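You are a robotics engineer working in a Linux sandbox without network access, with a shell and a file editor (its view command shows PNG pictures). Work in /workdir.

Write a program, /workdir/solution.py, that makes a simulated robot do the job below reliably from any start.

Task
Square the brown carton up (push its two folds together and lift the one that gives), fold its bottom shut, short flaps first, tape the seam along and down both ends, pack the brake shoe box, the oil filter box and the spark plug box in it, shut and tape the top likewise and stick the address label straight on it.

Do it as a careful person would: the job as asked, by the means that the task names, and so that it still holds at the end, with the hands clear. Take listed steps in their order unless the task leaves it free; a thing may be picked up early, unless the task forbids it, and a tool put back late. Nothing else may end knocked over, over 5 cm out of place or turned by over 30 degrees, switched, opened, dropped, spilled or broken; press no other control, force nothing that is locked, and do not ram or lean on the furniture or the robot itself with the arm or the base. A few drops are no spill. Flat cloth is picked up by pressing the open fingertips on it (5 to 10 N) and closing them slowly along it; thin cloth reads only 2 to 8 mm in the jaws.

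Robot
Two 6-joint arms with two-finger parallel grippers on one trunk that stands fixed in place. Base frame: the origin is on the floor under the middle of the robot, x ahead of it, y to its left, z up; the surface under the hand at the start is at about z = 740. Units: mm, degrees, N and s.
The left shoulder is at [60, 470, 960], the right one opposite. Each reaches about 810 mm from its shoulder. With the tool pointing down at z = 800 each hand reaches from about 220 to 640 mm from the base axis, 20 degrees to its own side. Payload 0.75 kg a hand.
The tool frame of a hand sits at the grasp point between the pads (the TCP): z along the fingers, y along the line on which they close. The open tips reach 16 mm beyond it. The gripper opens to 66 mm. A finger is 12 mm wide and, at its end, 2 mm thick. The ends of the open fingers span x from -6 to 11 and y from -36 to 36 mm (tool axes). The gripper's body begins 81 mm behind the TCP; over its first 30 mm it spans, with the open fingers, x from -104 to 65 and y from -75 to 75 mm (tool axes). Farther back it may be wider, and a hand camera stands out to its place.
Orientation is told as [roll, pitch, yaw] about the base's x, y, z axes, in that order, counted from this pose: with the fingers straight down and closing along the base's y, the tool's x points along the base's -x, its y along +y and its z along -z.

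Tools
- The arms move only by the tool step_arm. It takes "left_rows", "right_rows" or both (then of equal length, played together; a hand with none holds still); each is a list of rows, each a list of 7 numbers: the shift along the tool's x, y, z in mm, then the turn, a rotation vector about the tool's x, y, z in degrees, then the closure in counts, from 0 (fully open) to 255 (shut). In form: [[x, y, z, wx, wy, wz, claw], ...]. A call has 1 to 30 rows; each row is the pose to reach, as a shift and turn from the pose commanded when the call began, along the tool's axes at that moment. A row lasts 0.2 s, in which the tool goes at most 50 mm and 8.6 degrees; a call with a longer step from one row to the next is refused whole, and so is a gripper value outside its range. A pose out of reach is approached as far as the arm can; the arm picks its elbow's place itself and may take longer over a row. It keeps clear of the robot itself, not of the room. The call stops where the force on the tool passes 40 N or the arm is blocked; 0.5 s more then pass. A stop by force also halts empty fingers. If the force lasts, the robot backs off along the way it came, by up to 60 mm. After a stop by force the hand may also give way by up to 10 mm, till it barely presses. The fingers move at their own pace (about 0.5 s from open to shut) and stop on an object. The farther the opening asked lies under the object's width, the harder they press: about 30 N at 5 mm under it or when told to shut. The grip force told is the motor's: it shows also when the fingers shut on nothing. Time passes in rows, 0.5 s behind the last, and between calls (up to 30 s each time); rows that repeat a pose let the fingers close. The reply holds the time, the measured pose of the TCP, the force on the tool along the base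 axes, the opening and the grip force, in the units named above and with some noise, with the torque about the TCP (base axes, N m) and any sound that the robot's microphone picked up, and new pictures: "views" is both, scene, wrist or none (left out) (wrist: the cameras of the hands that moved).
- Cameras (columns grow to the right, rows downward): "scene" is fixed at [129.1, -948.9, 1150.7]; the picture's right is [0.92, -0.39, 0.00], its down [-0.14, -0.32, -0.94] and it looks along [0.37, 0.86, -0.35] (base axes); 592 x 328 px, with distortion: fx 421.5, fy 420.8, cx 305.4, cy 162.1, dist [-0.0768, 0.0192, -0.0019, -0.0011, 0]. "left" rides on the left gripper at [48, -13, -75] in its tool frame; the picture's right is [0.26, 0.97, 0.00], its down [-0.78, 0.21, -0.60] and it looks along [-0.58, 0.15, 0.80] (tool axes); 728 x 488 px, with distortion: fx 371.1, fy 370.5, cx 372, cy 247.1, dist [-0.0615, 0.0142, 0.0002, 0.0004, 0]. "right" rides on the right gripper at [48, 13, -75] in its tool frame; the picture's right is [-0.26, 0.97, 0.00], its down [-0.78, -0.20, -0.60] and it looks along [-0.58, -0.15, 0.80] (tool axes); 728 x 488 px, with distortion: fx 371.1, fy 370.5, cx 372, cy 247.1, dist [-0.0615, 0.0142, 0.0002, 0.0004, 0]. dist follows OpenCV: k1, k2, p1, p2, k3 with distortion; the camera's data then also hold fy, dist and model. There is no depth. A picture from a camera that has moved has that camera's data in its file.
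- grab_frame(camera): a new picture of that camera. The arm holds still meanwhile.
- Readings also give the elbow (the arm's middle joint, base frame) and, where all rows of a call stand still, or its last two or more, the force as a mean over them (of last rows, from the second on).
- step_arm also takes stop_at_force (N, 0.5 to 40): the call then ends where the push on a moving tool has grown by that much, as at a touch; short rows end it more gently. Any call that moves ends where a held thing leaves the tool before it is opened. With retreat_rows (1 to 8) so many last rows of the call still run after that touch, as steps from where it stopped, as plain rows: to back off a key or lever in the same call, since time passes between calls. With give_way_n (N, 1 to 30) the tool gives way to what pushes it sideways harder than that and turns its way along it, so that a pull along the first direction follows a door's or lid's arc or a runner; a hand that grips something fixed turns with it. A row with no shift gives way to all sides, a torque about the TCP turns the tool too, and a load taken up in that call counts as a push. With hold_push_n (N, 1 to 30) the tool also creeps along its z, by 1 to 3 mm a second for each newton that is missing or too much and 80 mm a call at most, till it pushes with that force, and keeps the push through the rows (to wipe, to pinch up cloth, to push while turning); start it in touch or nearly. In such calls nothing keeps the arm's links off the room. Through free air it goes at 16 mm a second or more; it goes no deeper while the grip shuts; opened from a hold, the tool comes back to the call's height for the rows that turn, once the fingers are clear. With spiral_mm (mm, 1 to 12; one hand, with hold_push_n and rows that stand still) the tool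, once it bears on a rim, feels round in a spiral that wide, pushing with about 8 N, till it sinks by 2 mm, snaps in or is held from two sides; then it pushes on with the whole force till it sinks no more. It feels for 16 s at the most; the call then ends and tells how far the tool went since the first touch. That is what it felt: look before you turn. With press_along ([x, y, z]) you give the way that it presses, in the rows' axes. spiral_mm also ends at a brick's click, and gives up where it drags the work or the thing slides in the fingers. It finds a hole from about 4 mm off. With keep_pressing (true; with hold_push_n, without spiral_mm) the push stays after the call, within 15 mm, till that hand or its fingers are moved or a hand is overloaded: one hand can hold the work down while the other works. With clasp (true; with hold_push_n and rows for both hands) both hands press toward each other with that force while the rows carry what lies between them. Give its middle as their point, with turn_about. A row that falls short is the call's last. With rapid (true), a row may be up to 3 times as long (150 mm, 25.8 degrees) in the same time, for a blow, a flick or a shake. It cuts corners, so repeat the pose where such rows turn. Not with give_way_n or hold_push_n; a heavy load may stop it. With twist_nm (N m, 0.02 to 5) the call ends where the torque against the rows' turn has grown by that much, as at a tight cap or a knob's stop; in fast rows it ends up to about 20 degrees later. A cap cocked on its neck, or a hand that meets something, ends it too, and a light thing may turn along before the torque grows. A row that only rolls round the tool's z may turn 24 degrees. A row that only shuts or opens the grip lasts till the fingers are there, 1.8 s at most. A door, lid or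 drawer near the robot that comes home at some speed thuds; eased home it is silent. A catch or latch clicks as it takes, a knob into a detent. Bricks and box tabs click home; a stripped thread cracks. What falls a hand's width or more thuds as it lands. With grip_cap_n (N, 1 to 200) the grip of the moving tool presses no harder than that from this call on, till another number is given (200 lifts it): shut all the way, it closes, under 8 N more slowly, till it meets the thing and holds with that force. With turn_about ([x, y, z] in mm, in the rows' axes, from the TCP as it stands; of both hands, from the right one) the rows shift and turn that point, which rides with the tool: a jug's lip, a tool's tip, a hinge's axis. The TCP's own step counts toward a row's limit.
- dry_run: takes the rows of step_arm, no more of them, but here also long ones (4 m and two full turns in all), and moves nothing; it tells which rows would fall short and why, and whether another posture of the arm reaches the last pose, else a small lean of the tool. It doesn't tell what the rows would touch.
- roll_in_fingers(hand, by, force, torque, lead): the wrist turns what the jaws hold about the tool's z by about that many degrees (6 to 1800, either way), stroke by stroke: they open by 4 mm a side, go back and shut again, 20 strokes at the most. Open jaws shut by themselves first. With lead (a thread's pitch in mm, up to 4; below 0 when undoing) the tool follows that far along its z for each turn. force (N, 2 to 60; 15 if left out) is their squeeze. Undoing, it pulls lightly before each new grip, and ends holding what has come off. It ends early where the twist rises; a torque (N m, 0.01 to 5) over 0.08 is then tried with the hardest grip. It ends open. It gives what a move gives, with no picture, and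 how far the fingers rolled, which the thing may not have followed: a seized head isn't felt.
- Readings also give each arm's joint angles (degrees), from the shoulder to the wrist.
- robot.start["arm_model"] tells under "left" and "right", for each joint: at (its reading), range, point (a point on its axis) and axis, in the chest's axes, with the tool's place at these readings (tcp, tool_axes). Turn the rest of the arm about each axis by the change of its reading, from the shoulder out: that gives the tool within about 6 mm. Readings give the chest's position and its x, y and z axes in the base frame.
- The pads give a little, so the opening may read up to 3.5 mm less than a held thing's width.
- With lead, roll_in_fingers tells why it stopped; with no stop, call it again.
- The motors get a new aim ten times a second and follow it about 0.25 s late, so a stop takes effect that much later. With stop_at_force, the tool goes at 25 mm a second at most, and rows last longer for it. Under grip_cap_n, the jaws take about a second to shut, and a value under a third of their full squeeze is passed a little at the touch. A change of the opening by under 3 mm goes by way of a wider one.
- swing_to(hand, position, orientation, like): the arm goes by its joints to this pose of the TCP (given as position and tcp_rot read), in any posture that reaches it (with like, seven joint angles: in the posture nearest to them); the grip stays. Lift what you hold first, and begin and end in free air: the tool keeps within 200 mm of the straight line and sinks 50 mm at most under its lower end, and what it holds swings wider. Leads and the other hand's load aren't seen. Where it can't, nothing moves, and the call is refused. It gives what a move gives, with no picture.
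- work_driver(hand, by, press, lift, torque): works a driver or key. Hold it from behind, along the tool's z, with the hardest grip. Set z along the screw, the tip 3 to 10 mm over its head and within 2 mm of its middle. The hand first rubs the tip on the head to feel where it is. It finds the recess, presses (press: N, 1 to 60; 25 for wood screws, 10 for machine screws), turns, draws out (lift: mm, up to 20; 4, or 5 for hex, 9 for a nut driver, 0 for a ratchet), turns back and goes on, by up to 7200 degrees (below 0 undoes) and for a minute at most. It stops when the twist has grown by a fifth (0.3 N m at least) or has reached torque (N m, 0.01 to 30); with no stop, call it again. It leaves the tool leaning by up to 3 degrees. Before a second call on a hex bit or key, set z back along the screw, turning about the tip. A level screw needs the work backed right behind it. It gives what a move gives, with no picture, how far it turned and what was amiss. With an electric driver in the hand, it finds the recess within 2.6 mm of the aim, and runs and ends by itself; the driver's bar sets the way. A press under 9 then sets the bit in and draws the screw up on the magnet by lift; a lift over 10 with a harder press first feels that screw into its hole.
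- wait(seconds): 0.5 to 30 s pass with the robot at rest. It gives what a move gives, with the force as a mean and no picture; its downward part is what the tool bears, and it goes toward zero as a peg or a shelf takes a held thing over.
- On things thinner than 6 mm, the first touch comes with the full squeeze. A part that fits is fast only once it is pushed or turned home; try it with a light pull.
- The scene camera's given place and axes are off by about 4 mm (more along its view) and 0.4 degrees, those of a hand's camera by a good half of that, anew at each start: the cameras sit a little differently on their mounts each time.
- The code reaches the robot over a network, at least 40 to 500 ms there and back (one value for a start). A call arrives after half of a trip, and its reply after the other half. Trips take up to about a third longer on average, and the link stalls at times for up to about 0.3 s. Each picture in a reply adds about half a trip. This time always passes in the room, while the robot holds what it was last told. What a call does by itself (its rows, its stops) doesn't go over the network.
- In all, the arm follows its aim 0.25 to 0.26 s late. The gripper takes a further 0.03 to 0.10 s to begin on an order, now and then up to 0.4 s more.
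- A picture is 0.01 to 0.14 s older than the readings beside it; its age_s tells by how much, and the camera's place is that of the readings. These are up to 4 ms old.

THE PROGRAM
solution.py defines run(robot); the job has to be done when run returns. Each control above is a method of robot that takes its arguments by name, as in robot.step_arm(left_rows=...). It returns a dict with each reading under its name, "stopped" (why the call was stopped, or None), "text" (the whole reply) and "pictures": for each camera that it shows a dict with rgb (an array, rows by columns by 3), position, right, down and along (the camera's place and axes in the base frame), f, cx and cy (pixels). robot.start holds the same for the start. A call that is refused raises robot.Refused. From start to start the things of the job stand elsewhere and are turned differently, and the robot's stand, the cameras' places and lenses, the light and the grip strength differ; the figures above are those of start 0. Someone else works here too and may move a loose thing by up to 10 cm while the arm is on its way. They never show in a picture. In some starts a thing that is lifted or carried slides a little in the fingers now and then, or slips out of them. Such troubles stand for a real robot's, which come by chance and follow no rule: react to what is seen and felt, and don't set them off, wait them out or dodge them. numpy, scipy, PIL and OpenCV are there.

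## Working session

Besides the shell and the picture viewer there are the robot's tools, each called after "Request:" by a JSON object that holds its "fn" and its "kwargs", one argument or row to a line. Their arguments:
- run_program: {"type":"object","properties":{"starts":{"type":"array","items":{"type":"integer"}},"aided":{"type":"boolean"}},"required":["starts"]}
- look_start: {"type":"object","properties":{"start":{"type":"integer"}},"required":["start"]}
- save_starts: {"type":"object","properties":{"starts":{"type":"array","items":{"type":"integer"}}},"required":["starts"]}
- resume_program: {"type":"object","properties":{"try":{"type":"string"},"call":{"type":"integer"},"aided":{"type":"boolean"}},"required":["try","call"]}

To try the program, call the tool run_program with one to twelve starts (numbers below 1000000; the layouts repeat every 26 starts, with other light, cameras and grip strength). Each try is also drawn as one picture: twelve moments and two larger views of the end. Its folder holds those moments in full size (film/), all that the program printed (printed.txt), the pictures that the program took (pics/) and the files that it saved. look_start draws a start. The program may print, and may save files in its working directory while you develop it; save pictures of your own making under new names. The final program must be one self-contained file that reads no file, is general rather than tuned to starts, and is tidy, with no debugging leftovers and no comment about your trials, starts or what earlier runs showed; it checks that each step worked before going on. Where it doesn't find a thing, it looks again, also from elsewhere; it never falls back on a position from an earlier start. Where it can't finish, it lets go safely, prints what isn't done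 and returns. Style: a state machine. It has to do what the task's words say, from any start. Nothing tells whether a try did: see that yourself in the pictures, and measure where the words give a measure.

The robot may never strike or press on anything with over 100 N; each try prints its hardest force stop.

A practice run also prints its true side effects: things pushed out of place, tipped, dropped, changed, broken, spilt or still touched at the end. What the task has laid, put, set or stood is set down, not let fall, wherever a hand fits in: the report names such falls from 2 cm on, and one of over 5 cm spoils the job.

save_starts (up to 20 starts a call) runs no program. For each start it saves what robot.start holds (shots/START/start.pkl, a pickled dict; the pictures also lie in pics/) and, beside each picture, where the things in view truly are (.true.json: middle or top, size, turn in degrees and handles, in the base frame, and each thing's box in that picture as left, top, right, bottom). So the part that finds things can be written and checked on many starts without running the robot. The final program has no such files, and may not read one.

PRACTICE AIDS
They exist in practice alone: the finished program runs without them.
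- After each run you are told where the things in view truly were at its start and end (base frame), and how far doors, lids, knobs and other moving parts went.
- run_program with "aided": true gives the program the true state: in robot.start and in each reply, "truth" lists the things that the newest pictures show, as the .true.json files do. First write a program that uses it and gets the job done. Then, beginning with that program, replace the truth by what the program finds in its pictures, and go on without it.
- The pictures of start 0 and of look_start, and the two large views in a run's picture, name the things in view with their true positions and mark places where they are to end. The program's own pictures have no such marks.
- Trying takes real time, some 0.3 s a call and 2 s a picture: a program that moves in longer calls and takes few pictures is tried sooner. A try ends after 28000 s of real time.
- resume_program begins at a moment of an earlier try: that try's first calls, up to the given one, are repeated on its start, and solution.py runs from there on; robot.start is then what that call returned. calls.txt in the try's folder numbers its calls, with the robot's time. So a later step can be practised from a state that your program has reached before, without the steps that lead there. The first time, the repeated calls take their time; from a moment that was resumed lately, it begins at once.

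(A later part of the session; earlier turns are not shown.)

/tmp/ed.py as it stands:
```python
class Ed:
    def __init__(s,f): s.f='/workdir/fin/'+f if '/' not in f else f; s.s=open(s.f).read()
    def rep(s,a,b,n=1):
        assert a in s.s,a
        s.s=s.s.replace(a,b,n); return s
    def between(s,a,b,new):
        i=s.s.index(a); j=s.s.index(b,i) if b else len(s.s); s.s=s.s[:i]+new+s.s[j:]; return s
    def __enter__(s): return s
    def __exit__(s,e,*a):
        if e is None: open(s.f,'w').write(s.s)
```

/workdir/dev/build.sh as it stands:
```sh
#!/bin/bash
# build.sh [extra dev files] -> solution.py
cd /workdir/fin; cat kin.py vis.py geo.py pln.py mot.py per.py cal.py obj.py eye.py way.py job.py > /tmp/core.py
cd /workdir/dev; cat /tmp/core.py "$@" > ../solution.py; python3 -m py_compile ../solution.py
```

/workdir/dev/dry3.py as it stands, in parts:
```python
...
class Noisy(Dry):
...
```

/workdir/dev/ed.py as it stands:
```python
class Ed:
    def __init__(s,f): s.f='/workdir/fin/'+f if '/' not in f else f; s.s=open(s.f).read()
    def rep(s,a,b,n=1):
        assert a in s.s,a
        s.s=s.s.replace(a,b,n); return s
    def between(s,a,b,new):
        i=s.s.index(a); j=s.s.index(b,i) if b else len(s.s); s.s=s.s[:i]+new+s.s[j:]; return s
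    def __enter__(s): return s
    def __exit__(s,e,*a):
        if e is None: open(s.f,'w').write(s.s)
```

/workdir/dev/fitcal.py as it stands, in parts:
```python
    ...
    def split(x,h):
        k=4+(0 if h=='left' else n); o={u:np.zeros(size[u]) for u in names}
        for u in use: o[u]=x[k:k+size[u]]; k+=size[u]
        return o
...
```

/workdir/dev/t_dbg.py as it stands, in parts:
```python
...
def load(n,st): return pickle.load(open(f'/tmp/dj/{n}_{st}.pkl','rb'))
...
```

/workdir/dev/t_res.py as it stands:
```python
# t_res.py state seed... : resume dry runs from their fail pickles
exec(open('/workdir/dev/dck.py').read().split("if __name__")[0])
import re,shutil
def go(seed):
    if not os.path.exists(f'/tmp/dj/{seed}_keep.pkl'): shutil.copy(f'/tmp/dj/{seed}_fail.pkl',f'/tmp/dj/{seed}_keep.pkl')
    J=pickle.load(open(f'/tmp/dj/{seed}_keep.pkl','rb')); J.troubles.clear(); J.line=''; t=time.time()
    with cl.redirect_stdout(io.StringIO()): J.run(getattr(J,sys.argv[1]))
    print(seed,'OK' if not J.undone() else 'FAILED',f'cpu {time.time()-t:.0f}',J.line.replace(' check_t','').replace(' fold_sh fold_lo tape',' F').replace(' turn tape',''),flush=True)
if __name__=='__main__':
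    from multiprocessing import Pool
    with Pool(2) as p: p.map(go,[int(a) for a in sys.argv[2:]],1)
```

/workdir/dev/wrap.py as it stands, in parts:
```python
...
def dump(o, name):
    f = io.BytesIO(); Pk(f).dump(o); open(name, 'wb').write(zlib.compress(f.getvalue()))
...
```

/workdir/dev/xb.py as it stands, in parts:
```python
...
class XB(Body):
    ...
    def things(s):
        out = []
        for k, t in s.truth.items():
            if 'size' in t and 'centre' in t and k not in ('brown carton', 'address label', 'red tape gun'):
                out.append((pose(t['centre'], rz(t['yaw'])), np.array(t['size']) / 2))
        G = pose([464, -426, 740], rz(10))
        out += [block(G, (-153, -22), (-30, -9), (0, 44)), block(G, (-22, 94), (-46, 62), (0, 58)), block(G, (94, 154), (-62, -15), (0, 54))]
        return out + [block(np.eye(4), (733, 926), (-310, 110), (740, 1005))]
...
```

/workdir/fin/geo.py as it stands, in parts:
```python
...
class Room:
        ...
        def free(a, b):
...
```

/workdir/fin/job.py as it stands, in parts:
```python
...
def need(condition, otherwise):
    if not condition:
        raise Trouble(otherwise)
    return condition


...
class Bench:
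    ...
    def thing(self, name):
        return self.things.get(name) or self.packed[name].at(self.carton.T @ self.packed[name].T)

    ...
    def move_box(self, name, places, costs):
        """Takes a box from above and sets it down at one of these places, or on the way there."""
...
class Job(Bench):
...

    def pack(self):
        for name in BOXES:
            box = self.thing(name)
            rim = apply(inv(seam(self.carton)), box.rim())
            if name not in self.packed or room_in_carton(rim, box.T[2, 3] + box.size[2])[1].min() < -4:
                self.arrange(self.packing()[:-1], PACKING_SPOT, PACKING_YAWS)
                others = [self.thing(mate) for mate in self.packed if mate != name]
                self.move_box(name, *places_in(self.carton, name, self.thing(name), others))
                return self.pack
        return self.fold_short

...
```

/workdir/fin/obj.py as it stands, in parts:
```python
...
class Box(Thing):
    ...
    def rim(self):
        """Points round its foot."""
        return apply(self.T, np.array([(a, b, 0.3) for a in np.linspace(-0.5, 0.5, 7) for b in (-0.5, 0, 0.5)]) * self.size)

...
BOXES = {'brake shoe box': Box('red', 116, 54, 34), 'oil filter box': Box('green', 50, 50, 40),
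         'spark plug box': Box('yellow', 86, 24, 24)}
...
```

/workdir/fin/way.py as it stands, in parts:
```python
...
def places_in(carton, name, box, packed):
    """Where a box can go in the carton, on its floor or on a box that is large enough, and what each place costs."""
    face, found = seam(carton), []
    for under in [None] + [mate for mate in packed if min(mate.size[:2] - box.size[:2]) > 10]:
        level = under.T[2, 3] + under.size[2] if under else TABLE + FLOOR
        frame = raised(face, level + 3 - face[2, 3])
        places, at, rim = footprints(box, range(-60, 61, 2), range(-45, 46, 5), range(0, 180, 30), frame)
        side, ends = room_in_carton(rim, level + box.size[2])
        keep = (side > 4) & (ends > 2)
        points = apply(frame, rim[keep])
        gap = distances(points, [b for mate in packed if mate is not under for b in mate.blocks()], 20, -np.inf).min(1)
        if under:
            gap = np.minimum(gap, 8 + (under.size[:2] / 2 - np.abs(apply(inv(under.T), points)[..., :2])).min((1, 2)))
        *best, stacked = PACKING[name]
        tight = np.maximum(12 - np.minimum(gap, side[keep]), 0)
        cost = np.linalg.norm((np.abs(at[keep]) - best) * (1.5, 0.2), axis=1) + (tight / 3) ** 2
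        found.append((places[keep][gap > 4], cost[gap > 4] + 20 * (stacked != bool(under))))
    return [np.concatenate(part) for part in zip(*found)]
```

```bash
cd /workdir/dev; cat > t_tmp.py <<'E'
from ed import *
with Ed('way.py') as e:
    e.rep('''        keep = (side > 4) & (ends > 2)
''','''        leaves_half = ((rim[..., :2].min(1) > 2) | (rim[..., :2].max(1) < -2)).any(1)
        keep = (side > 4) & (ends > 2) & (leaves_half | bool(packed))
''')
    e.rep('''    """Where a box can go in the carton, on its floor or on a box that is large enough, and what each place costs."""
''','''    """Where a box can go in the carton, on its floor or on a box that is large enough, and what each place costs.

    The first box leaves one half of the floor free.
    """
''')
with Ed('job.py') as e:
    e.rep('''    def pack(self):
        for name in BOXES:
''','''    def places_for(self, name):
        return places_in(self.carton, name, self.thing(name), [self.thing(mate) for mate in self.packed if mate != name])

    def pack(self):
        for name in BOXES:
''')
    e.rep('''                others = [self.thing(mate) for mate in self.packed if mate != name]
                self.move_box(name, *places_in(self.carton, name, self.thing(name), others))
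''','''                # Where no room is left, a box that is already in is set better first.
                movable = (mover for mover in (name, *self.packed) if len(self.places_for(mover)[0]))
                mover = need(next(movable, None), f'there is no room for the {name}')
                self.move_box(mover, *self.places_for(mover))
''')
E
python3 t_tmp.py; ./build.sh; grep -n "^BOXES" -A2 ../fin/obj.py; cp /tmp/dj/12_spread.pkl /tmp/dj/1220_keep.pkl; cat > t_tmp2.py <<'E'
exec(open('/workdir/dev/t_res.py').read().split("if __name__=='__main__':\n    from multi")[0])
_e=Noisy.enter
Noisy.enter=lambda s,state: None if state.__name__=='fold_short' else _e(s,state)
from multiprocessing import Pool
with Pool(2) as p: p.map(go,[220,1220],1)
E
time timeout 400 python3 t_tmp2.py spread | cut -c1-600
```

```text
47:BOXES = {'brake shoe box': Box('red', 116, 54, 34), 'oil filter box': Box('green', 50, 50, 40),
48-         'spark plug box': Box('yellow', 86, 24, 24)}
49-
1220 FAILED cpu 52  spread[slide 360,-10,80]<31s> pack(bl)<34,5,90> pack(ol)<-28,15,0> pack(sl)<24,-0,90> pack
220 FAILED cpu 55  spread[slide 360,-10,80]<30s> pack
      !pack: Trouble('there is no way to bring the brake shoe box to its place') enter:74>enter:899>pack:740>move_box:317>shifting:313
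      pack
      !pack: Trouble('there is no way to bring the brake shoe box to its place') enter:74>enter:899>pack:740>move_box:317>shifting:313
      pack
      !pack: Trouble('there is no way to bring the brake shoe box to its place') enter:74>enter:899>pack:740>move_box:317>shifting:313
      pack
      !pack: Trouble('there is no way to bring the brake shoe box to its place') enter:74>enter:899>pack:740>move_box:317>shifting:313
     
real	0m55.882s
user	1m42.247s
sys	0m2.647s
```

```bash
cd /workdir/dev; cat > t_tmp2.py <<'E'
exec(open('/workdir/dev/t_res.py').read().split("if __name__=='__main__':\n    from multi")[0])
J=pickle.load(open('/tmp/dj/220_keep.pkl','rb')); K=pickle.load(open('/tmp/dj/1220_keep.pkl','rb'))
J.packed.clear(); J.things['brake shoe box']=K.things['brake shoe box']
pickle.dump(J,open('/tmp/dj/2220_keep.pkl','wb'))
_e=Noisy.enter
Noisy.enter=lambda s,state: None if state.__name__=='fold_short' else _e(s,state)
Noisy.arrange=lambda *a:None
go(2220)
E
time timeout 400 python3 t_tmp2.py pack | cut -c1-600
```

```text
2220 FAILED cpu 254  pack(bl)<-4,30,0> pack(ol)<68s> pack(or)<26,-30,0> pack<44s>
      !pack: Trouble('there is no way to bring the brake shoe box to its place') enter:74>enter:899>pack:740>move_box:317>shifting:313
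      pack<48s>
      !pack: Trouble('there is no way to bring the brake shoe box to its place') enter:74>enter:899>pack:740>move_box:317>shifting:313
      pack<45s>
      !pack: Trouble('there is no way to bring the brake shoe box to its place') enter:74>enter:899>pack:740>move_box:317>shifting:313
      pack<40s>
      !pack: Trouble('there is no way to bring the brake shoe box to its place') enter:74>enter:899>pack:740>move_box:317>shifting:313
     
real	4m15.111s
user	4m6.409s
sys	0m1.722s
```

```bash
cd /workdir/dev; cat > t_tmp.py <<'E'
from ed import *
with Ed('way.py') as e:
    e.rep("((rim[..., :2].min(1) > 2) | (rim[..., :2].max(1) < -2)).any(1)","(rim[..., 0].min(1) > 0) | (rim[..., 0].max(1) < 0)")
    e.rep("leaves one half of the floor free","leaves one end of the floor free")
E
python3 t_tmp.py; ./build.sh; time timeout 400 python3 t_tmp2.py pack | cut -c1-600
```

```text
2220 FAILED cpu 63  pack(bl)<29s> pack(br)<34,5,90> pack(ol)<-28,15,0> pack(sl) pack(sr)<24,15,90> pack
real	1m4.165s
user	1m2.374s
sys	0m0.455s
```

```bash
cd /workdir/dev; ./build.sh wrap.py; grep -c "STOP_AT=" ../solution.py
```

```text
0
```

Request:
{"fn": "run_program", "kwargs": {
  "starts": [211,214,216,217,223,224,226,228,229,230,232,233]
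}}

```text
start 211: the program ran to its end; ended at 1653 s after 537 calls; force stops 0; side effects: none; picture: runs/066_start211/film.png
truly, at the start (base frame, mm): brown carton middle [342.0, -105.0, 742.0], turned -90.0 degrees; brake shoe box middle [349.0, 218.0, 757.0], turned 11.0 degrees; brown carton inside top [298.0, -105.0, 818.0], turned -90.0 degrees; oil filter box middle [321.0, 329.0, 760.0], turned 47.0 degrees; spark plug box middle [349.0, 110.0, 752.0], turned -30.0 degrees; address label middle [507.0, 180.0, 815.0], turned -63.0 degrees; brown carton left wall middle [343.0, -70.0, 748.0], turned to 2.0 degrees (shut 90.0, open 0.0); brown carton left bottom flap middle [258.0, -70.0, 748.0], turned to 0.0 degrees (shut 90.0, open 0.0); brown carton front bottom flap middle [253.0, -105.0, 742.0], turned to 0.0 degrees (shut 90.0, open 0.0); brown carton left top flap middle [427.0, -71.0, 748.0], turned to 0.0 degrees (shut 90.0, open 0.0); brown carton front top flap middle [431.0, -106.0, 742.0], turned to 0.0 degrees (shut 90.0, open 0.0); brown carton back wall middle [341.0, -255.0, 751.0], turned to 178.0 degrees (shut 90.0, open 0.0); brown carton back bottom flap middle [252.0, -255.0, 751.0], turned to 0.0 degrees (shut 90.0, open 0.0); brown carton back top flap middle [430.0, -256.0, 751.0], turned to 0.0 degrees (shut 90.0, open 0.0); label feeder middle [530.0, 192.0, 777.0], turned -63.0 degrees; red tape gun middle [433.0, -463.0, 769.0], turned 26.0 degrees
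truly, at the end (base frame, mm): brown carton middle [466.0, -114.0, 792.0], turned -105.0 degrees; address label middle [372.0, -70.0, 845.0], turned 168.0 degrees; red tape gun middle [427.0, -469.0, 769.0], turned 26.0 degrees; brown carton right wall middle [363.0, -206.0, 792.0], turned to 87.4 degrees (shut 90.0, open 0.0); brown carton right top flap middle [371.0, -169.0, 839.0], turned to 89.8 degrees (shut 90.0, open 0.0); label feeder middle [530.0, 192.0, 777.0], turned -63.0 degrees; brown carton back top flap middle [353.0, -91.0, 843.0], turned to 90.1 degrees (shut 90.0, open 0.0); brown carton front top flap middle [429.0, -105.0, 843.0], turned to 90.0 degrees (shut 90.0, open 0.0)
truly, parts that move: brown carton left wall turns from 90 (shut) to 0 (open) degrees: 2 at the start, 2 to 135 on the way, 87.4 at the end; brown carton left bottom flap turns from 90 (shut) to 0 (open) degrees: 0 at the start, 0 to 154.5 on the way, 89.7 at the end; brown carton front bottom flap turns from 90 (shut) to 0 (open) degrees: 0 at the start, -1.5 to 90.3 on the way, 90 at the end; brown carton left top flap turns from 90 (shut) to 0 (open) degrees: 0 at the start, 0 to 157.5 on the way, 89.8 at the end; brown carton front top flap turns from 90 (shut) to 0 (open) degrees: 0 at the start, -76.2 to 90.3 on the way, 90 at the end; brown carton back wall turns from 90 (shut) to 0 (open) degrees: 178 at the start, 45 to 178 on the way, 92.6 at the end; brown carton back bottom flap turns from 90 (shut) to 0 (open) degrees: 0 at the start, -1.8 to 90.3 on the way, 90 at the end; brown carton back top flap turns from 90 (shut) to 0 (open) degrees: 0 at the start, -74.7 to 90.3 on the way, 90.1 at the end
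The carton is packed, taped and labelled.

start 214: the program ran to its end; ended at 451 s after 158 calls; force stops 0; side effects: none; picture: runs/066_start214/film.png
truly, at the start (base frame, mm): brown carton middle [490.0, -75.0, 742.0], turned -90.0 degrees; brake shoe box middle [463.0, 193.0, 757.0], turned 47.0 degrees; brown carton inside top [445.0, -75.0, 818.0], turned -90.0 degrees; oil filter box middle [466.0, 339.0, 760.0], turned -93.0 degrees; spark plug box middle [429.0, 62.0, 752.0], turned -11.0 degrees; address label middle [595.0, 170.0, 815.0], turned -90.0 degrees; brown carton left bottom flap middle [405.0, -40.0, 748.0], turned to 0.0 degrees (shut 90.0, open 0.0); brown carton front bottom flap middle [401.0, -75.0, 742.0], turned to 0.0 degrees (shut 90.0, open 0.0); label feeder middle [621.0, 170.0, 777.0], turned -90.0 degrees; brown carton back bottom flap middle [401.0, -225.0, 751.0], turned to 0.0 degrees (shut 90.0, open 0.0); brown carton left wall middle [490.0, -40.0, 748.0], turned to 2.0 degrees (shut 90.0, open 0.0); brown carton right bottom flap middle [405.0, -260.0, 744.0], turned to -0.0 degrees (shut 90.0, open 0.0); brown carton back wall middle [490.0, -225.0, 751.0], turned to 178.0 degrees (shut 90.0, open 0.0); brown carton right wall middle [490.0, -260.0, 744.0], turned to 2.0 degrees (shut 90.0, open 0.0); brown carton left top flap middle [575.0, -40.0, 748.0], turned to 0.0 degrees (shut 90.0, open 0.0); brown carton front top flap middle [579.0, -75.0, 742.0], turned to 0.0 degrees (shut 90.0, open 0.0)
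truly, at the end (base frame, mm): brown carton middle [488.0, -93.0, 742.0], turned -87.0 degrees; brake shoe box middle [501.0, 257.0, 757.0], turned 46.0 degrees; brown carton inside top [444.0, -95.0, 818.0], turned -87.0 degrees; oil filter box middle [466.0, 339.0, 760.0], turned -93.0 degrees; spark plug box middle [352.0, 269.0, 752.0], turned -90.0 degrees; address label middle [595.0, 170.0, 815.0], turned -90.0 degrees; red tape gun middle [514.0, -476.0, 769.0], turned 10.0 degrees; brown carton right bottom flap middle [414.0, -282.0, 744.0], turned to -0.0 degrees (shut 90.0, open 0.0); brown carton back bottom flap middle [408.0, -248.0, 751.0], turned to 0.0 degrees (shut 90.0, open 0.0); brown carton right wall middle [499.0, -278.0, 744.0], turned to 2.0 degrees (shut 90.0, open 0.0); brown carton back wall middle [497.0, -243.0, 751.0], turned to 178.0 degrees (shut 90.0, open 0.0); brown carton right top flap middle [584.0, -273.0, 744.0], turned to 0.1 degrees (shut 90.0, open 0.0)
truly, parts that move: brown carton left bottom flap turns from 90 (shut) to 0 (open) degrees: 0 at the start, 0 to 0 on the way, 0 at the end; brown carton front bottom flap turns from 90 (shut) to 0 (open) degrees: 0 at the start, 0 to 0.1 on the way, 0 at the end; brown carton back bottom flap turns from 90 (shut) to 0 (open) degrees: 0 at the start, 0 to 0 on the way, 0 at the end; brown carton left wall turns from 90 (shut) to 0 (open) degrees: 2 at the start, 2 to 2 on the way, 2 at the end; brown carton right bottom flap turns from 90 (shut) to 0 (open) degrees: -0 at the start, -0 to -0 on the way, -0 at the end; brown carton back wall turns from 90 (shut) to 0 (open) degrees: 178 at the start, 178 to 178 on the way, 178 at the end; brown carton right wall turns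 from 90 (shut) to 0 (open) degrees: 2 at the start, 2 to 2 on the way, 2 at the end; brown carton left top flap turns from 90 (shut) to 0 (open) degrees: 0 at the start, 0 to 0 on the way, 0 at the end
make_room: the brake shoe box has been moved
square: stopped in row 14 (right hand): the arm was blocked; the commanded pose is now the measured one
square: stopped in row 16 (right hand): the arm was blocked; the commanded pose is now the measured one
square: stopped in row 13 (right hand): the arm was blocked; the commanded pose is now the measured one
square: stopped in row 15 (right hand): the arm was blocked; the commanded pose is now the measured one
square: stopped in row 14 (right hand): the arm was blocked; the commanded pose is now the measured one
Not done: squaring the carton up, shutting and taping the bottom, packing the brake shoe box, packing the oil filter box, packing the spark plug box, shutting and taping the top, sticking the label on straight

start 216: the program ran to its end; ended at 1864 s after 617 calls; force stops 0; side effects: none; picture: runs/066_start216/film.png
truly, at the start (base frame, mm): brown carton middle [439.0, -42.0, 742.0], turned -67.0 degrees; brake shoe box middle [481.0, 212.0, 757.0], turned -7.0 degrees; brown carton inside top [398.0, -60.0, 818.0], turned -67.0 degrees; oil filter box middle [307.0, 277.0, 760.0], turned 58.0 degrees; spark plug box middle [381.0, 118.0, 752.0], turned 8.0 degrees; address label middle [614.0, 163.0, 815.0], turned -105.0 degrees; brown carton left bottom flap middle [347.0, -43.0, 748.0], turned to 0.0 degrees (shut 90.0, open 0.0); brown carton front bottom flap middle [357.0, -77.0, 742.0], turned to 0.0 degrees (shut 90.0, open 0.0); brown carton left wall middle [425.0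, -10.0, 748.0], turned to 2.0 degrees (shut 90.0, open 0.0); brown carton left top flap middle [503.0, 24.0, 748.0], turned to 0.0 degrees (shut 90.0, open 0.0); brown carton back bottom flap middle [416.0, -215.0, 751.0], turned to 0.0 degrees (shut 90.0, open 0.0); label feeder middle [639.0, 157.0, 777.0], turned -105.0 degrees; brown carton front top flap middle [521.0, -7.0, 742.0], turned to 0.0 degrees (shut 90.0, open 0.0); brown carton right bottom flap middle [433.0, -246.0, 744.0], turned to -0.0 degrees (shut 90.0, open 0.0); brown carton back wall middle [498.0, -180.0, 751.0], turned to 178.0 degrees (shut 90.0, open 0.0); brown carton back top flap middle [579.0, -145.0, 751.0], turned to 0.0 degrees (shut 90.0, open 0.0)
truly, at the end (base frame, mm): brown carton middle [487.0, -113.0, 792.0], turned -107.0 degrees; address label middle [447.0, -76.0, 845.0], turned 165.0 degrees; red tape gun middle [434.0, -384.0, 769.0], turned 6.0 degrees; brown carton right wall middle [380.0, -200.0, 792.0], turned to 88.2 degrees (shut 90.0, open 0.0); brown carton right top flap middle [390.0, -163.0, 839.0], turned to 89.8 degrees (shut 90.0, open 0.0); brown carton front top flap middle [450.0, -102.0, 843.0], turned to 90.1 degrees (shut 90.0, open 0.0); brown carton back top flap middle [375.0, -83.0, 843.0], turned to 89.8 degrees (shut 90.0, open 0.0)
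truly, parts that move: brown carton left bottom flap turns from 90 (shut) to 0 (open) degrees: 0 at the start, 0 to 165.5 on the way, 89.7 at the end; brown carton front bottom flap turns from 90 (shut) to 0 (open) degrees: 0 at the start, -4 to 90.3 on the way, 90 at the end; brown carton left wall turns from 90 (shut) to 0 (open) degrees: 2 at the start, 2 to 135 on the way, 88.2 at the end; brown carton left top flap turns from 90 (shut) to 0 (open) degrees: 0 at the start, 0 to 158.2 on the way, 89.8 at the end; brown carton back bottom flap turns from 90 (shut) to 0 (open) degrees: 0 at the start, -6 to 90.3 on the way, 90 at the end; brown carton front top flap turns from 90 (shut) to 0 (open) degrees: 0 at the start, -74.6 to 90.3 on the way, 90.1 at the end; brown carton right bottom flap turns from 90 (shut) to 0 (open) degrees: -0 at the start, -0 to 160.1 on the way, 89.7 at the end; brown carton back wall turns from 90 (shut) to 0 (open) degrees: 178 at the start, 45 to 178 on the way, 91.8 at the end
tape: the roller has not run down the wall
tape: the strip of tape is not complete
The carton is packed, taped and labelled.

start 217: the program ran to its end; ended at 1776 s after 572 calls; force stops 0; side effects: none; picture: runs/066_start217/film.png
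truly, at the start (base frame, mm): brown carton middle [490.0, -125.0, 742.0], turned -90.0 degrees; brake shoe box middle [433.0, 308.0, 757.0], turned -24.0 degrees; brown carton inside top [445.0, -125.0, 818.0], turned -90.0 degrees; oil filter box middle [582.0, 229.0, 760.0], turned -34.0 degrees; spark plug box middle [440.0, 102.0, 752.0], turned -180.0 degrees; address label middle [595.0, 120.0, 815.0], turned -90.0 degrees; brown carton left bottom flap middle [405.0, -90.0, 748.0], turned to 0.0 degrees (shut 90.0, open 0.0); brown carton front bottom flap middle [401.0, -125.0, 742.0], turned to 0.0 degrees (shut 90.0, open 0.0); brown carton left wall middle [490.0, -90.0, 748.0], turned to 2.0 degrees (shut 90.0, open 0.0); brown carton back bottom flap middle [401.0, -275.0, 751.0], turned to 0.0 degrees (shut 90.0, open 0.0); label feeder middle [621.0, 120.0, 777.0], turned -90.0 degrees; brown carton right bottom flap middle [405.0, -310.0, 744.0], turned to -0.0 degrees (shut 90.0, open 0.0); brown carton back wall middle [490.0, -275.0, 751.0], turned to 178.0 degrees (shut 90.0, open 0.0); brown carton left top flap middle [575.0, -90.0, 748.0], turned to 0.0 degrees (shut 90.0, open 0.0); brown carton front top flap middle [579.0, -125.0, 742.0], turned to 0.0 degrees (shut 90.0, open 0.0); brown carton right wall middle [490.0, -310.0, 744.0], turned to 2.0 degrees (shut 90.0, open 0.0)
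truly, at the end (base frame, mm): brown carton middle [525.0, -91.0, 792.0], turned -103.0 degrees; address label middle [428.0, -49.0, 845.0], turned 167.0 degrees; red tape gun middle [498.0, -532.0, 769.0], turned 10.0 degrees; brown carton right wall middle [425.0, -185.0, 792.0], turned to 88.3 degrees (shut 90.0, open 0.0); brown carton right top flap middle [432.0, -148.0, 839.0], turned to 89.8 degrees (shut 90.0, open 0.0)
truly, parts that move: brown carton left bottom flap turns from 90 (shut) to 0 (open) degrees: 0 at the start, 0 to 162.2 on the way, 89.7 at the end; brown carton front bottom flap turns from 90 (shut) to 0 (open) degrees: 0 at the start, -4.1 to 90.2 on the way, 90 at the end; brown carton left wall turns from 90 (shut) to 0 (open) degrees: 2 at the start, 2 to 135 on the way, 88.3 at the end; brown carton back bottom flap turns from 90 (shut) to 0 (open) degrees: 0 at the start, -2.3 to 90.1 on the way, 90 at the end; brown carton right bottom flap turns from 90 (shut) to 0 (open) degrees: -0 at the start, -0 to 158.2 on the way, 89.7 at the end; brown carton back wall turns from 90 (shut) to 0 (open) degrees: 178 at the start, 45 to 178 on the way, 91.7 at the end; brown carton left top flap turns from 90 (shut) to 0 (open) degrees: 0 at the start, 0 to 156.8 on the way, 89.8 at the end; brown carton front top flap turns from 90 (shut) to 0 (open) degrees: 0 at the start, -79 to 90.3 on the way, 90 at the end
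square: stopped in row 14 (right hand): the arm was blocked; the commanded pose is now the measured one
square: stopped in row 16 (right hand): the arm was blocked; the commanded pose is now the measured one
The carton is packed, taped and labelled.

start 223: the program ran to its end; ended at 1925 s after 592 calls; force stops 0; side effects: none; picture: runs/066_start223/film.png
truly, at the start (base frame, mm): brown carton middle [390.0, -149.0, 742.0], turned -83.0 degrees; brake shoe box middle [396.0, 89.0, 757.0], turned -87.0 degrees; brown carton inside top [346.0, -154.0, 818.0], turned -83.0 degrees; oil filter box middle [465.0, 244.0, 760.0], turned -89.0 degrees; spark plug box middle [504.0, 20.0, 752.0], turned 77.0 degrees; address label middle [606.0, 145.0, 815.0], turned -82.0 degrees; brown carton left wall middle [386.0, -114.0, 748.0], turned to 2.0 degrees (shut 90.0, open 0.0); brown carton front bottom flap middle [302.0, -160.0, 742.0], turned to 0.0 degrees (shut 90.0, open 0.0); brown carton left bottom flap middle [302.0, -125.0, 748.0], turned to 0.0 degrees (shut 90.0, open 0.0); brown carton back wall middle [409.0, -297.0, 751.0], turned to 178.0 degrees (shut 90.0, open 0.0); brown carton back bottom flap middle [321.0, -309.0, 751.0], turned to 0.0 degrees (shut 90.0, open 0.0); brown carton front top flap middle [479.0, -138.0, 742.0], turned to 0.0 degrees (shut 90.0, open 0.0); brown carton left top flap middle [470.0, -103.0, 748.0], turned to 0.0 degrees (shut 90.0, open 0.0); brown carton right wall middle [414.0, -333.0, 744.0], turned to 2.0 degrees (shut 90.0, open 0.0); brown carton right bottom flap middle [329.0, -343.0, 744.0], turned to -0.0 degrees (shut 90.0, open 0.0); brown carton back top flap middle [497.0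, -286.0, 751.0], turned to 0.0 degrees (shut 90.0, open 0.0)
truly, at the end (base frame, mm): brown carton middle [520.0, -136.0, 792.0], turned -110.0 degrees; address label middle [433.0, -84.0, 845.0], turned 161.0 degrees; red tape gun middle [530.0, -522.0, 769.0], turned 29.0 degrees; brown carton right wall middle [409.0, -219.0, 792.0], turned to 87.8 degrees (shut 90.0, open 0.0); brown carton right top flap middle [421.0, -182.0, 839.0], turned to 89.8 degrees (shut 90.0, open 0.0); brown carton back top flap middle [409.0, -103.0, 843.0], turned to 90.1 degrees (shut 90.0, open 0.0); brown carton front top flap middle [484.0, -124.0, 843.0], turned to 90.0 degrees (shut 90.0, open 0.0)
truly, parts that move: brown carton left wall turns from 90 (shut) to 0 (open) degrees: 2 at the start, 2 to 135 on the way, 87.8 at the end; brown carton front bottom flap turns from 90 (shut) to 0 (open) degrees: 0 at the start, -0.5 to 90.3 on the way, 90 at the end; brown carton left bottom flap turns from 90 (shut) to 0 (open) degrees: 0 at the start, 0 to 163.2 on the way, 89.7 at the end; brown carton back wall turns from 90 (shut) to 0 (open) degrees: 178 at the start, 45 to 178 on the way, 92.2 at the end; brown carton back bottom flap turns from 90 (shut) to 0 (open) degrees: 0 at the start, -0.5 to 90.3 on the way, 90 at the end; brown carton front top flap turns from 90 (shut) to 0 (open) degrees: 0 at the start, -76.6 to 90.3 on the way, 90 at the end; brown carton left top flap turns from 90 (shut) to 0 (open) degrees: 0 at the start, 0 to 159.8 on the way, 89.8 at the end; brown carton right wall turns from 90 (shut) to 0 (open) degrees: 2 at the start, 2 to 135 on the way, 87.8 at the end
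square: stopped in row 14 (right hand): the arm was blocked; the commanded pose is now the measured one
square: stopped in row 16 (right hand): the arm was blocked; the commanded pose is now the measured one
The carton is packed, taped and labelled.

start 224: the program ran to its end; ended at 1875 s after 564 calls; force stops 0; side effects: none; picture: runs/066_start224/film.png
truly, at the start (base frame, mm): brown carton middle [344.0, -156.0, 742.0], turned -77.0 degrees; brake shoe box middle [369.0, 233.0, 757.0], turned -129.0 degrees; brown carton inside top [300.0, -165.0, 818.0], turned -77.0 degrees; oil filter box middle [412.0, 20.0, 760.0], turned -172.0 degrees; spark plug box middle [264.0, 49.0, 752.0], turned 17.0 degrees; address label middle [530.0, 105.0, 815.0], turned -75.0 degrees; brown carton left wall middle [336.0, -121.0, 748.0], turned to 2.0 degrees (shut 90.0, open 0.0); brown carton left bottom flap middle [253.0, -140.0, 748.0], turned to 0.0 degrees (shut 90.0, open 0.0); brown carton front bottom flap middle [257.0, -175.0, 742.0], turned to 0.0 degrees (shut 90.0, open 0.0); label feeder middle [556.0, 112.0, 777.0], turned -75.0 degrees; brown carton left top flap middle [419.0, -103.0, 748.0], turned to 0.0 degrees (shut 90.0, open 0.0); brown carton front top flap middle [430.0, -136.0, 742.0], turned to 0.0 degrees (shut 90.0, open 0.0); brown carton back wall middle [377.0, -302.0, 751.0], turned to 178.0 degrees (shut 90.0, open 0.0); brown carton back bottom flap middle [290.0, -321.0, 751.0], turned to 0.0 degrees (shut 90.0, open 0.0); brown carton back top flap middle [464.0, -282.0, 751.0], turned to 0.0 degrees (shut 90.0, open 0.0); brown carton right wall middle [385.0, -336.0, 744.0], turned to 2.0 degrees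 (shut 90.0, open 0.0)
truly, at the end (base frame, mm): brown carton middle [472.0, -161.0, 792.0], turned -101.0 degrees; address label middle [374.0, -120.0, 845.0], turned 170.0 degrees; red tape gun middle [404.0, -486.0, 769.0], turned 22.0 degrees; brown carton right top flap middle [380.0, -222.0, 839.0], turned to 89.8 degrees (shut 90.0, open 0.0); brown carton right wall middle [375.0, -260.0, 792.0], turned to 87.5 degrees (shut 90.0, open 0.0); brown carton back top flap middle [357.0, -146.0, 843.0], turned to 90.1 degrees (shut 90.0, open 0.0); brown carton front top flap middle [434.0, -154.0, 843.0], turned to 90.0 degrees (shut 90.0, open 0.0); brown carton back wall middle [320.0, -139.0, 792.0], turned to 92.5 degrees (shut 90.0, open 0.0); brown carton back bottom flap middle [357.0, -146.0, 742.0], turned to 90.0 degrees (shut 90.0, open 0.0); brown carton left top flap middle [411.0, -78.0, 839.0], turned to 89.8 degrees (shut 90.0, open 0.0)
truly, parts that move: brown carton left wall turns from 90 (shut) to 0 (open) degrees: 2 at the start, 2 to 135 on the way, 87.5 at the end; brown carton left bottom flap turns from 90 (shut) to 0 (open) degrees: 0 at the start, 0 to 154.7 on the way, 89.7 at the end; brown carton front bottom flap turns from 90 (shut) to 0 (open) degrees: 0 at the start, -1.5 to 90.3 on the way, 90 at the end; brown carton left top flap turns from 90 (shut) to 0 (open) degrees: 0 at the start, 0 to 158.5 on the way, 89.8 at the end; brown carton front top flap turns from 90 (shut) to 0 (open) degrees: 0 at the start, -75.3 to 90.3 on the way, 90 at the end; brown carton back wall turns from 90 (shut) to 0 (open) degrees: 178 at the start, 45 to 178 on the way, 92.5 at the end; brown carton back bottom flap turns from 90 (shut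) to 0 (open) degrees: 0 at the start, -1.4 to 90.3 on the way, 90 at the end; brown carton back top flap turns from 90 (shut) to 0 (open) degrees: 0 at the start, -78.4 to 90.3 on the way, 90.1 at the end
The carton is packed, taped and labelled.

start 226: the simulator could not run this start; take another

start 228: the program ran to its end; ended at 1644 s after 554 calls; force stops 0; side effects: none; picture: runs/066_start228/film.png
truly, at the start (base frame, mm): brown carton middle [397.0, -103.0, 742.0], turned -66.0 degrees; brake shoe box middle [475.0, 146.0, 757.0], turned -130.0 degrees; brown carton inside top [356.0, -121.0, 818.0], turned -66.0 degrees; oil filter box middle [341.0, 168.0, 760.0], turned 57.0 degrees; spark plug box middle [492.0, 293.0, 752.0], turned -27.0 degrees; address label middle [617.0, 99.0, 815.0], turned -88.0 degrees; brown carton left bottom flap middle [305.0, -106.0, 748.0], turned to 0.0 degrees (shut 90.0, open 0.0); brown carton left wall middle [382.0, -71.0, 748.0], turned to 2.0 degrees (shut 90.0, open 0.0); brown carton front bottom flap middle [316.0, -139.0, 742.0], turned to 0.0 degrees (shut 90.0, open 0.0); brown carton left top flap middle [460.0, -36.0, 748.0], turned to 0.0 degrees (shut 90.0, open 0.0); brown carton front top flap middle [478.0, -67.0, 742.0], turned to 0.0 degrees (shut 90.0, open 0.0); brown carton back bottom flap middle [377.0, -276.0, 751.0], turned to 0.0 degrees (shut 90.0, open 0.0); brown carton back wall middle [458.0, -240.0, 751.0], turned to 178.0 degrees (shut 90.0, open 0.0); brown carton right bottom flap middle [395.0, -307.0, 744.0], turned to -0.0 degrees (shut 90.0, open 0.0); brown carton back top flap middle [539.0, -204.0, 751.0], turned to 0.0 degrees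 (shut 90.0, open 0.0); brown carton right wall middle [472.0, -272.0, 744.0], turned to 2.0 degrees (shut 90.0, open 0.0)
truly, at the end (base frame, mm): brown carton middle [486.0, -118.0, 792.0], turned -107.0 degrees; address label middle [447.0, -83.0, 845.0], turned 164.0 degrees; red tape gun middle [536.0, -488.0, 769.0], turned 7.0 degrees; brown carton right wall middle [379.0, -204.0, 792.0], turned to 88.4 degrees (shut 90.0, open 0.0); brown carton right top flap middle [389.0, -167.0, 839.0], turned to 89.8 degrees (shut 90.0, open 0.0); brown carton front top flap middle [449.0, -106.0, 843.0], turned to 90.1 degrees (shut 90.0, open 0.0); brown carton back top flap middle [374.0, -88.0, 843.0], turned to 89.8 degrees (shut 90.0, open 0.0)
truly, parts that move: brown carton left bottom flap turns from 90 (shut) to 0 (open) degrees: 0 at the start, 0 to 162.6 on the way, 89.7 at the end; brown carton left wall turns from 90 (shut) to 0 (open) degrees: 2 at the start, 2 to 135 on the way, 88.4 at the end; brown carton front bottom flap turns from 90 (shut) to 0 (open) degrees: 0 at the start, -3.9 to 90.3 on the way, 90 at the end; brown carton left top flap turns from 90 (shut) to 0 (open) degrees: 0 at the start, 0 to 160.2 on the way, 89.8 at the end; brown carton front top flap turns from 90 (shut) to 0 (open) degrees: 0 at the start, -79.3 to 90.3 on the way, 90.1 at the end; brown carton back bottom flap turns from 90 (shut) to 0 (open) degrees: 0 at the start, -1.4 to 90.3 on the way, 90 at the end; brown carton back wall turns from 90 (shut) to 0 (open) degrees: 178 at the start, 45 to 178 on the way, 91.6 at the end; brown carton right bottom flap turns from 90 (shut) to 0 (open) degrees: -0 at the start, -0 to 157.2 on the way, 89.7 at the end
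The carton is packed, taped and labelled.

start 229: the program ran to its end; ended at 522 s after 200 calls; force stops 0; side effects: none; picture: runs/066_start229/film.png
truly, at the start (base frame, mm): brown carton middle [386.0, -258.0, 742.0], turned 3.0 degrees; brake shoe box middle [367.0, 164.0, 757.0], turned 86.0 degrees; brown carton inside top [388.0, -302.0, 818.0], turned 3.0 degrees; oil filter box middle [456.0, 120.0, 760.0], turned 29.0 degrees; spark plug box middle [417.0, -15.0, 752.0], turned -70.0 degrees; address label middle [568.0, -4.0, 815.0], turned -71.0 degrees; brown carton back bottom flap middle [540.0, -338.0, 751.0], turned to 0.0 degrees (shut 90.0, open 0.0); brown carton front bottom flap middle [391.0, -346.0, 742.0], turned to 0.0 degrees (shut 90.0, open 0.0); brown carton left bottom flap middle [355.0, -344.0, 748.0], turned to 0.0 degrees (shut 90.0, open 0.0); brown carton back wall middle [535.0, -249.0, 751.0], turned to 178.0 degrees (shut 90.0, open 0.0); brown carton right bottom flap middle [575.0, -332.0, 744.0], turned to -0.0 degrees (shut 90.0, open 0.0); brown carton left wall middle [350.0, -260.0, 748.0], turned to 2.0 degrees (shut 90.0, open 0.0); red tape gun middle [492.0, -532.0, 769.0], turned -3.0 degrees; brown carton back top flap middle [530.0, -160.0, 751.0], turned to 0.0 degrees (shut 90.0, open 0.0); brown carton front top flap middle [381.0, -169.0, 742.0], turned to 0.0 degrees (shut 90.0, open 0.0); brown carton left top flap middle [346.0, -175.0, 748.0], turned to 0.0 degrees (shut 90.0, open 0.0)
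truly, at the end (base frame, mm): brown carton middle [364.0, -154.0, 742.0], turned -81.0 degrees; brake shoe box middle [371.0, 267.0, 757.0], turned 0.0 degrees; brown carton inside top [320.0, -161.0, 818.0], turned -81.0 degrees; oil filter box middle [531.0, 266.0, 760.0], turned -1.0 degrees; spark plug box middle [509.0, 165.0, 752.0], turned -30.0 degrees; address label middle [568.0, -4.0, 815.0], turned -71.0 degrees; brown carton right bottom flap middle [308.0, -350.0, 745.0], turned to 0.2 degrees (shut 90.0, open 0.0); brown carton back bottom flap middle [299.0, -316.0, 751.0], turned to 0.2 degrees (shut 90.0, open 0.0); brown carton right wall middle [392.0, -338.0, 744.0], turned to 2.0 degrees (shut 90.0, open 0.0); red tape gun middle [492.0, -532.0, 769.0], turned -3.0 degrees; brown carton back wall middle [387.0, -303.0, 751.0], turned to 178.0 degrees (shut 90.0, open 0.0); brown carton right top flap middle [476.0, -324.0, 744.0], turned to 0.1 degrees (shut 90.0, open 0.0); brown carton back top flap middle [474.0, -289.0, 751.0], turned to 0.1 degrees (shut 90.0, open 0.0); brown carton front bottom flap middle [276.0, -168.0, 742.0], turned to 0.4 degrees (shut 90.0, open 0.0); brown carton left bottom flap middle [275.0, -133.0, 748.0], turned to 0.0 degrees (shut 90.0, open 0.0)
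truly, parts that move: brown carton back bottom flap turns from 90 (shut) to 0 (open) degrees: 0 at the start, 0 to 0.6 on the way, 0.2 at the end; brown carton front bottom flap turns from 90 (shut) to 0 (open) degrees: 0 at the start, 0 to 0.4 on the way, 0.4 at the end; brown carton left bottom flap turns from 90 (shut) to 0 (open) degrees: 0 at the start, 0 to 0 on the way, 0 at the end; brown carton back wall turns from 90 (shut) to 0 (open) degrees: 178 at the start, 178 to 178 on the way, 178 at the end; brown carton right bottom flap turns from 90 (shut) to 0 (open) degrees: -0 at the start, -0.1 to 0.2 on the way, 0.2 at the end; brown carton left wall turns from 90 (shut) to 0 (open) degrees: 2 at the start, 2 to 2 on the way, 2 at the end; brown carton back top flap turns from 90 (shut) to 0 (open) degrees: 0 at the start, 0 to 0.1 on the way, 0.1 at the end; brown carton front top flap turns from 90 (shut) to 0 (open) degrees: 0 at the start, -0.1 to 0.1 on the way, 0.1 at the end
square: stopped in row 15 (right hand): the arm was blocked; the commanded pose is now the measured one
square: stopped in row 17 (right hand): the arm was blocked; the commanded pose is now the measured one
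square: the carton has not opened
square: stopped in row 18 (right hand): the arm was blocked; the commanded pose is now the measured one
square: stopped in row 14 (right hand): the arm was blocked; the commanded pose is now the measured one
Not done: squaring the carton up, shutting and taping the bottom, packing the brake shoe box, packing the oil filter box, packing the spark plug box, shutting and taping the top, sticking the label on straight

start 230: the program ran to its end; ended at 1897 s after 633 calls; force stops 0; side effects: none; picture: runs/066_start230/film.png
truly, at the start (base frame, mm): brown carton middle [490.0, -125.0, 742.0], turned -90.0 degrees; brake shoe box middle [415.0, 309.0, 757.0], turned 2.0 degrees; brown carton inside top [445.0, -125.0, 818.0], turned -90.0 degrees; oil filter box middle [403.0, 202.0, 760.0], turned -46.0 degrees; spark plug box middle [491.0, 28.0, 752.0], turned -175.0 degrees; address label middle [595.0, 120.0, 815.0], turned -90.0 degrees; brown carton back bottom flap middle [401.0, -275.0, 751.0], turned to 0.0 degrees (shut 90.0, open 0.0); brown carton front bottom flap middle [401.0, -125.0, 742.0], turned to 0.0 degrees (shut 90.0, open 0.0); brown carton left bottom flap middle [405.0, -90.0, 748.0], turned to 0.0 degrees (shut 90.0, open 0.0); brown carton back wall middle [490.0, -275.0, 751.0], turned to 178.0 degrees (shut 90.0, open 0.0); brown carton left wall middle [490.0, -90.0, 748.0], turned to 2.0 degrees (shut 90.0, open 0.0); brown carton back top flap middle [579.0, -275.0, 751.0], turned to 0.0 degrees (shut 90.0, open 0.0); brown carton front top flap middle [579.0, -125.0, 742.0], turned to 0.0 degrees (shut 90.0, open 0.0); brown carton left top flap middle [575.0,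 -90.0, 748.0], turned to 0.0 degrees (shut 90.0, open 0.0); red tape gun middle [514.0, -526.0, 769.0], turned 10.0 degrees; label feeder middle [621.0, 120.0, 777.0], turned -90.0 degrees
truly, at the end (base frame, mm): brown carton middle [515.0, -141.0, 792.0], turned -112.0 degrees; address label middle [439.0, -82.0, 845.0], turned 162.0 degrees; red tape gun middle [507.0, -530.0, 769.0], turned 10.0 degrees; brown carton right wall middle [401.0, -218.0, 792.0], turned to 88.5 degrees (shut 90.0, open 0.0); brown carton right top flap middle [415.0, -182.0, 839.0], turned to 89.7 degrees (shut 90.0, open 0.0); brown carton back top flap middle [407.0, -101.0, 843.0], turned to 89.9 degrees (shut 90.0, open 0.0); brown carton front top flap middle [480.0, -127.0, 843.0], turned to 89.9 degrees (shut 90.0, open 0.0)
truly, parts that move: brown carton back bottom flap turns from 90 (shut) to 0 (open) degrees: 0 at the start, -2.2 to 90.3 on the way, 90 at the end; brown carton front bottom flap turns from 90 (shut) to 0 (open) degrees: 0 at the start, -5.1 to 90.3 on the way, 90 at the end; brown carton left bottom flap turns from 90 (shut) to 0 (open) degrees: 0 at the start, 0 to 158.4 on the way, 89.7 at the end; brown carton back wall turns from 90 (shut) to 0 (open) degrees: 178 at the start, 45 to 178 on the way, 91.5 at the end; brown carton left wall turns from 90 (shut) to 0 (open) degrees: 2 at the start, 2 to 135 on the way, 88.5 at the end; brown carton back top flap turns from 90 (shut) to 0 (open) degrees: 0 at the start, -75.8 to 90.3 on the way, 89.9 at the end; brown carton front top flap turns from 90 (shut) to 0 (open) degrees: 0 at the start, -77.8 to 90.3 on the way, 89.9 at the end; brown carton left top flap turns from 90 (shut) to 0 (open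) degrees: 0 at the start, 0 to 156.5 on the way, 89.7 at the end
square: stopped in row 3 (right hand): the arm was blocked; the commanded pose is now the measured one
square: stopped in row 16 (right hand): the arm was blocked; the commanded pose is now the measured one
tape: stopped in row 10 (right hand): the held thing left the tool; the commanded pose is now the measured one
tape: the strip of tape is not complete
The carton is packed, taped and labelled.

start 232: the simulator could not run this start; take another

start 233: the program ran to its end; ended at 1735 s after 537 calls; force stops 0; side effects: none; picture: runs/066_start233/film.png
truly, at the start (base frame, mm): brown carton middle [436.0, -156.0, 742.0], turned -108.0 degrees; brake shoe box middle [324.0, 111.0, 757.0], turned 165.0 degrees; brown carton inside top [394.0, -142.0, 818.0], turned -108.0 degrees; oil filter box middle [452.0, 238.0, 760.0], turned 82.0 degrees; spark plug box middle [279.0, 16.0, 752.0], turned -29.0 degrees; address label middle [490.0, 107.0, 815.0], turned -69.0 degrees; brown carton back bottom flap middle [306.0, -271.0, 751.0], turned to 0.0 degrees (shut 90.0, open 0.0); brown carton back wall middle [390.0, -298.0, 751.0], turned to 178.0 degrees (shut 90.0, open 0.0); brown carton front bottom flap middle [351.0, -129.0, 742.0], turned to 0.0 degrees (shut 90.0, open 0.0); brown carton left bottom flap middle [366.0, -96.0, 748.0], turned to 0.0 degrees (shut 90.0, open 0.0); brown carton left wall middle [447.0, -122.0, 748.0], turned to 2.0 degrees (shut 90.0, open 0.0); brown carton back top flap middle [475.0, -326.0, 751.0], turned to 0.0 degrees (shut 90.0, open 0.0); brown carton front top flap middle [521.0, -183.0, 742.0], turned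 to 0.0 degrees (shut 90.0, open 0.0); brown carton left top flap middle [528.0, -148.0, 748.0], turned to 0.0 degrees (shut 90.0, open 0.0); label feeder middle [514.0, 116.0, 777.0], turned -69.0 degrees; leaflet middle [734.0, -171.0, 873.0], turned -90.0 degrees
truly, at the end (base frame, mm): brown carton middle [444.0, -144.0, 792.0], turned -114.0 degrees; address label middle [359.0, -87.0, 845.0], turned 156.0 degrees; red tape gun middle [501.0, -519.0, 769.0], turned -10.0 degrees; brown carton right top flap middle [342.0, -181.0, 839.0], turned to 89.7 degrees (shut 90.0, open 0.0); brown carton right wall middle [327.0, -216.0, 792.0], turned to 87.9 degrees (shut 90.0, open 0.0); brown carton front top flap middle [409.0, -128.0, 843.0], turned to 90.0 degrees (shut 90.0, open 0.0); brown carton back top flap middle [337.0, -101.0, 843.0], turned to 90.0 degrees (shut 90.0, open 0.0)
truly, parts that move: brown carton back bottom flap turns from 90 (shut) to 0 (open) degrees: 0 at the start, -4.1 to 90.3 on the way, 90 at the end; brown carton back wall turns from 90 (shut) to 0 (open) degrees: 178 at the start, 45 to 178 on the way, 92.1 at the end; brown carton front bottom flap turns from 90 (shut) to 0 (open) degrees: 0 at the start, -3 to 90.3 on the way, 90 at the end; brown carton left bottom flap turns from 90 (shut) to 0 (open) degrees: 0 at the start, 0 to 158.2 on the way, 89.7 at the end; brown carton left wall turns from 90 (shut) to 0 (open) degrees: 2 at the start, 2 to 135 on the way, 87.9 at the end; brown carton back top flap turns from 90 (shut) to 0 (open) degrees: 0 at the start, -76.8 to 90.3 on the way, 90 at the end; brown carton front top flap turns from 90 (shut) to 0 (open) degrees: 0 at the start, -79.7 to 90.3 on the way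, 90 at the end; brown carton left top flap turns from 90 (shut) to 0 (open) degrees: 0 at the start, 0 to 159.2 on the way, 89.7 at the end
The carton is packed, taped and labelled.
```

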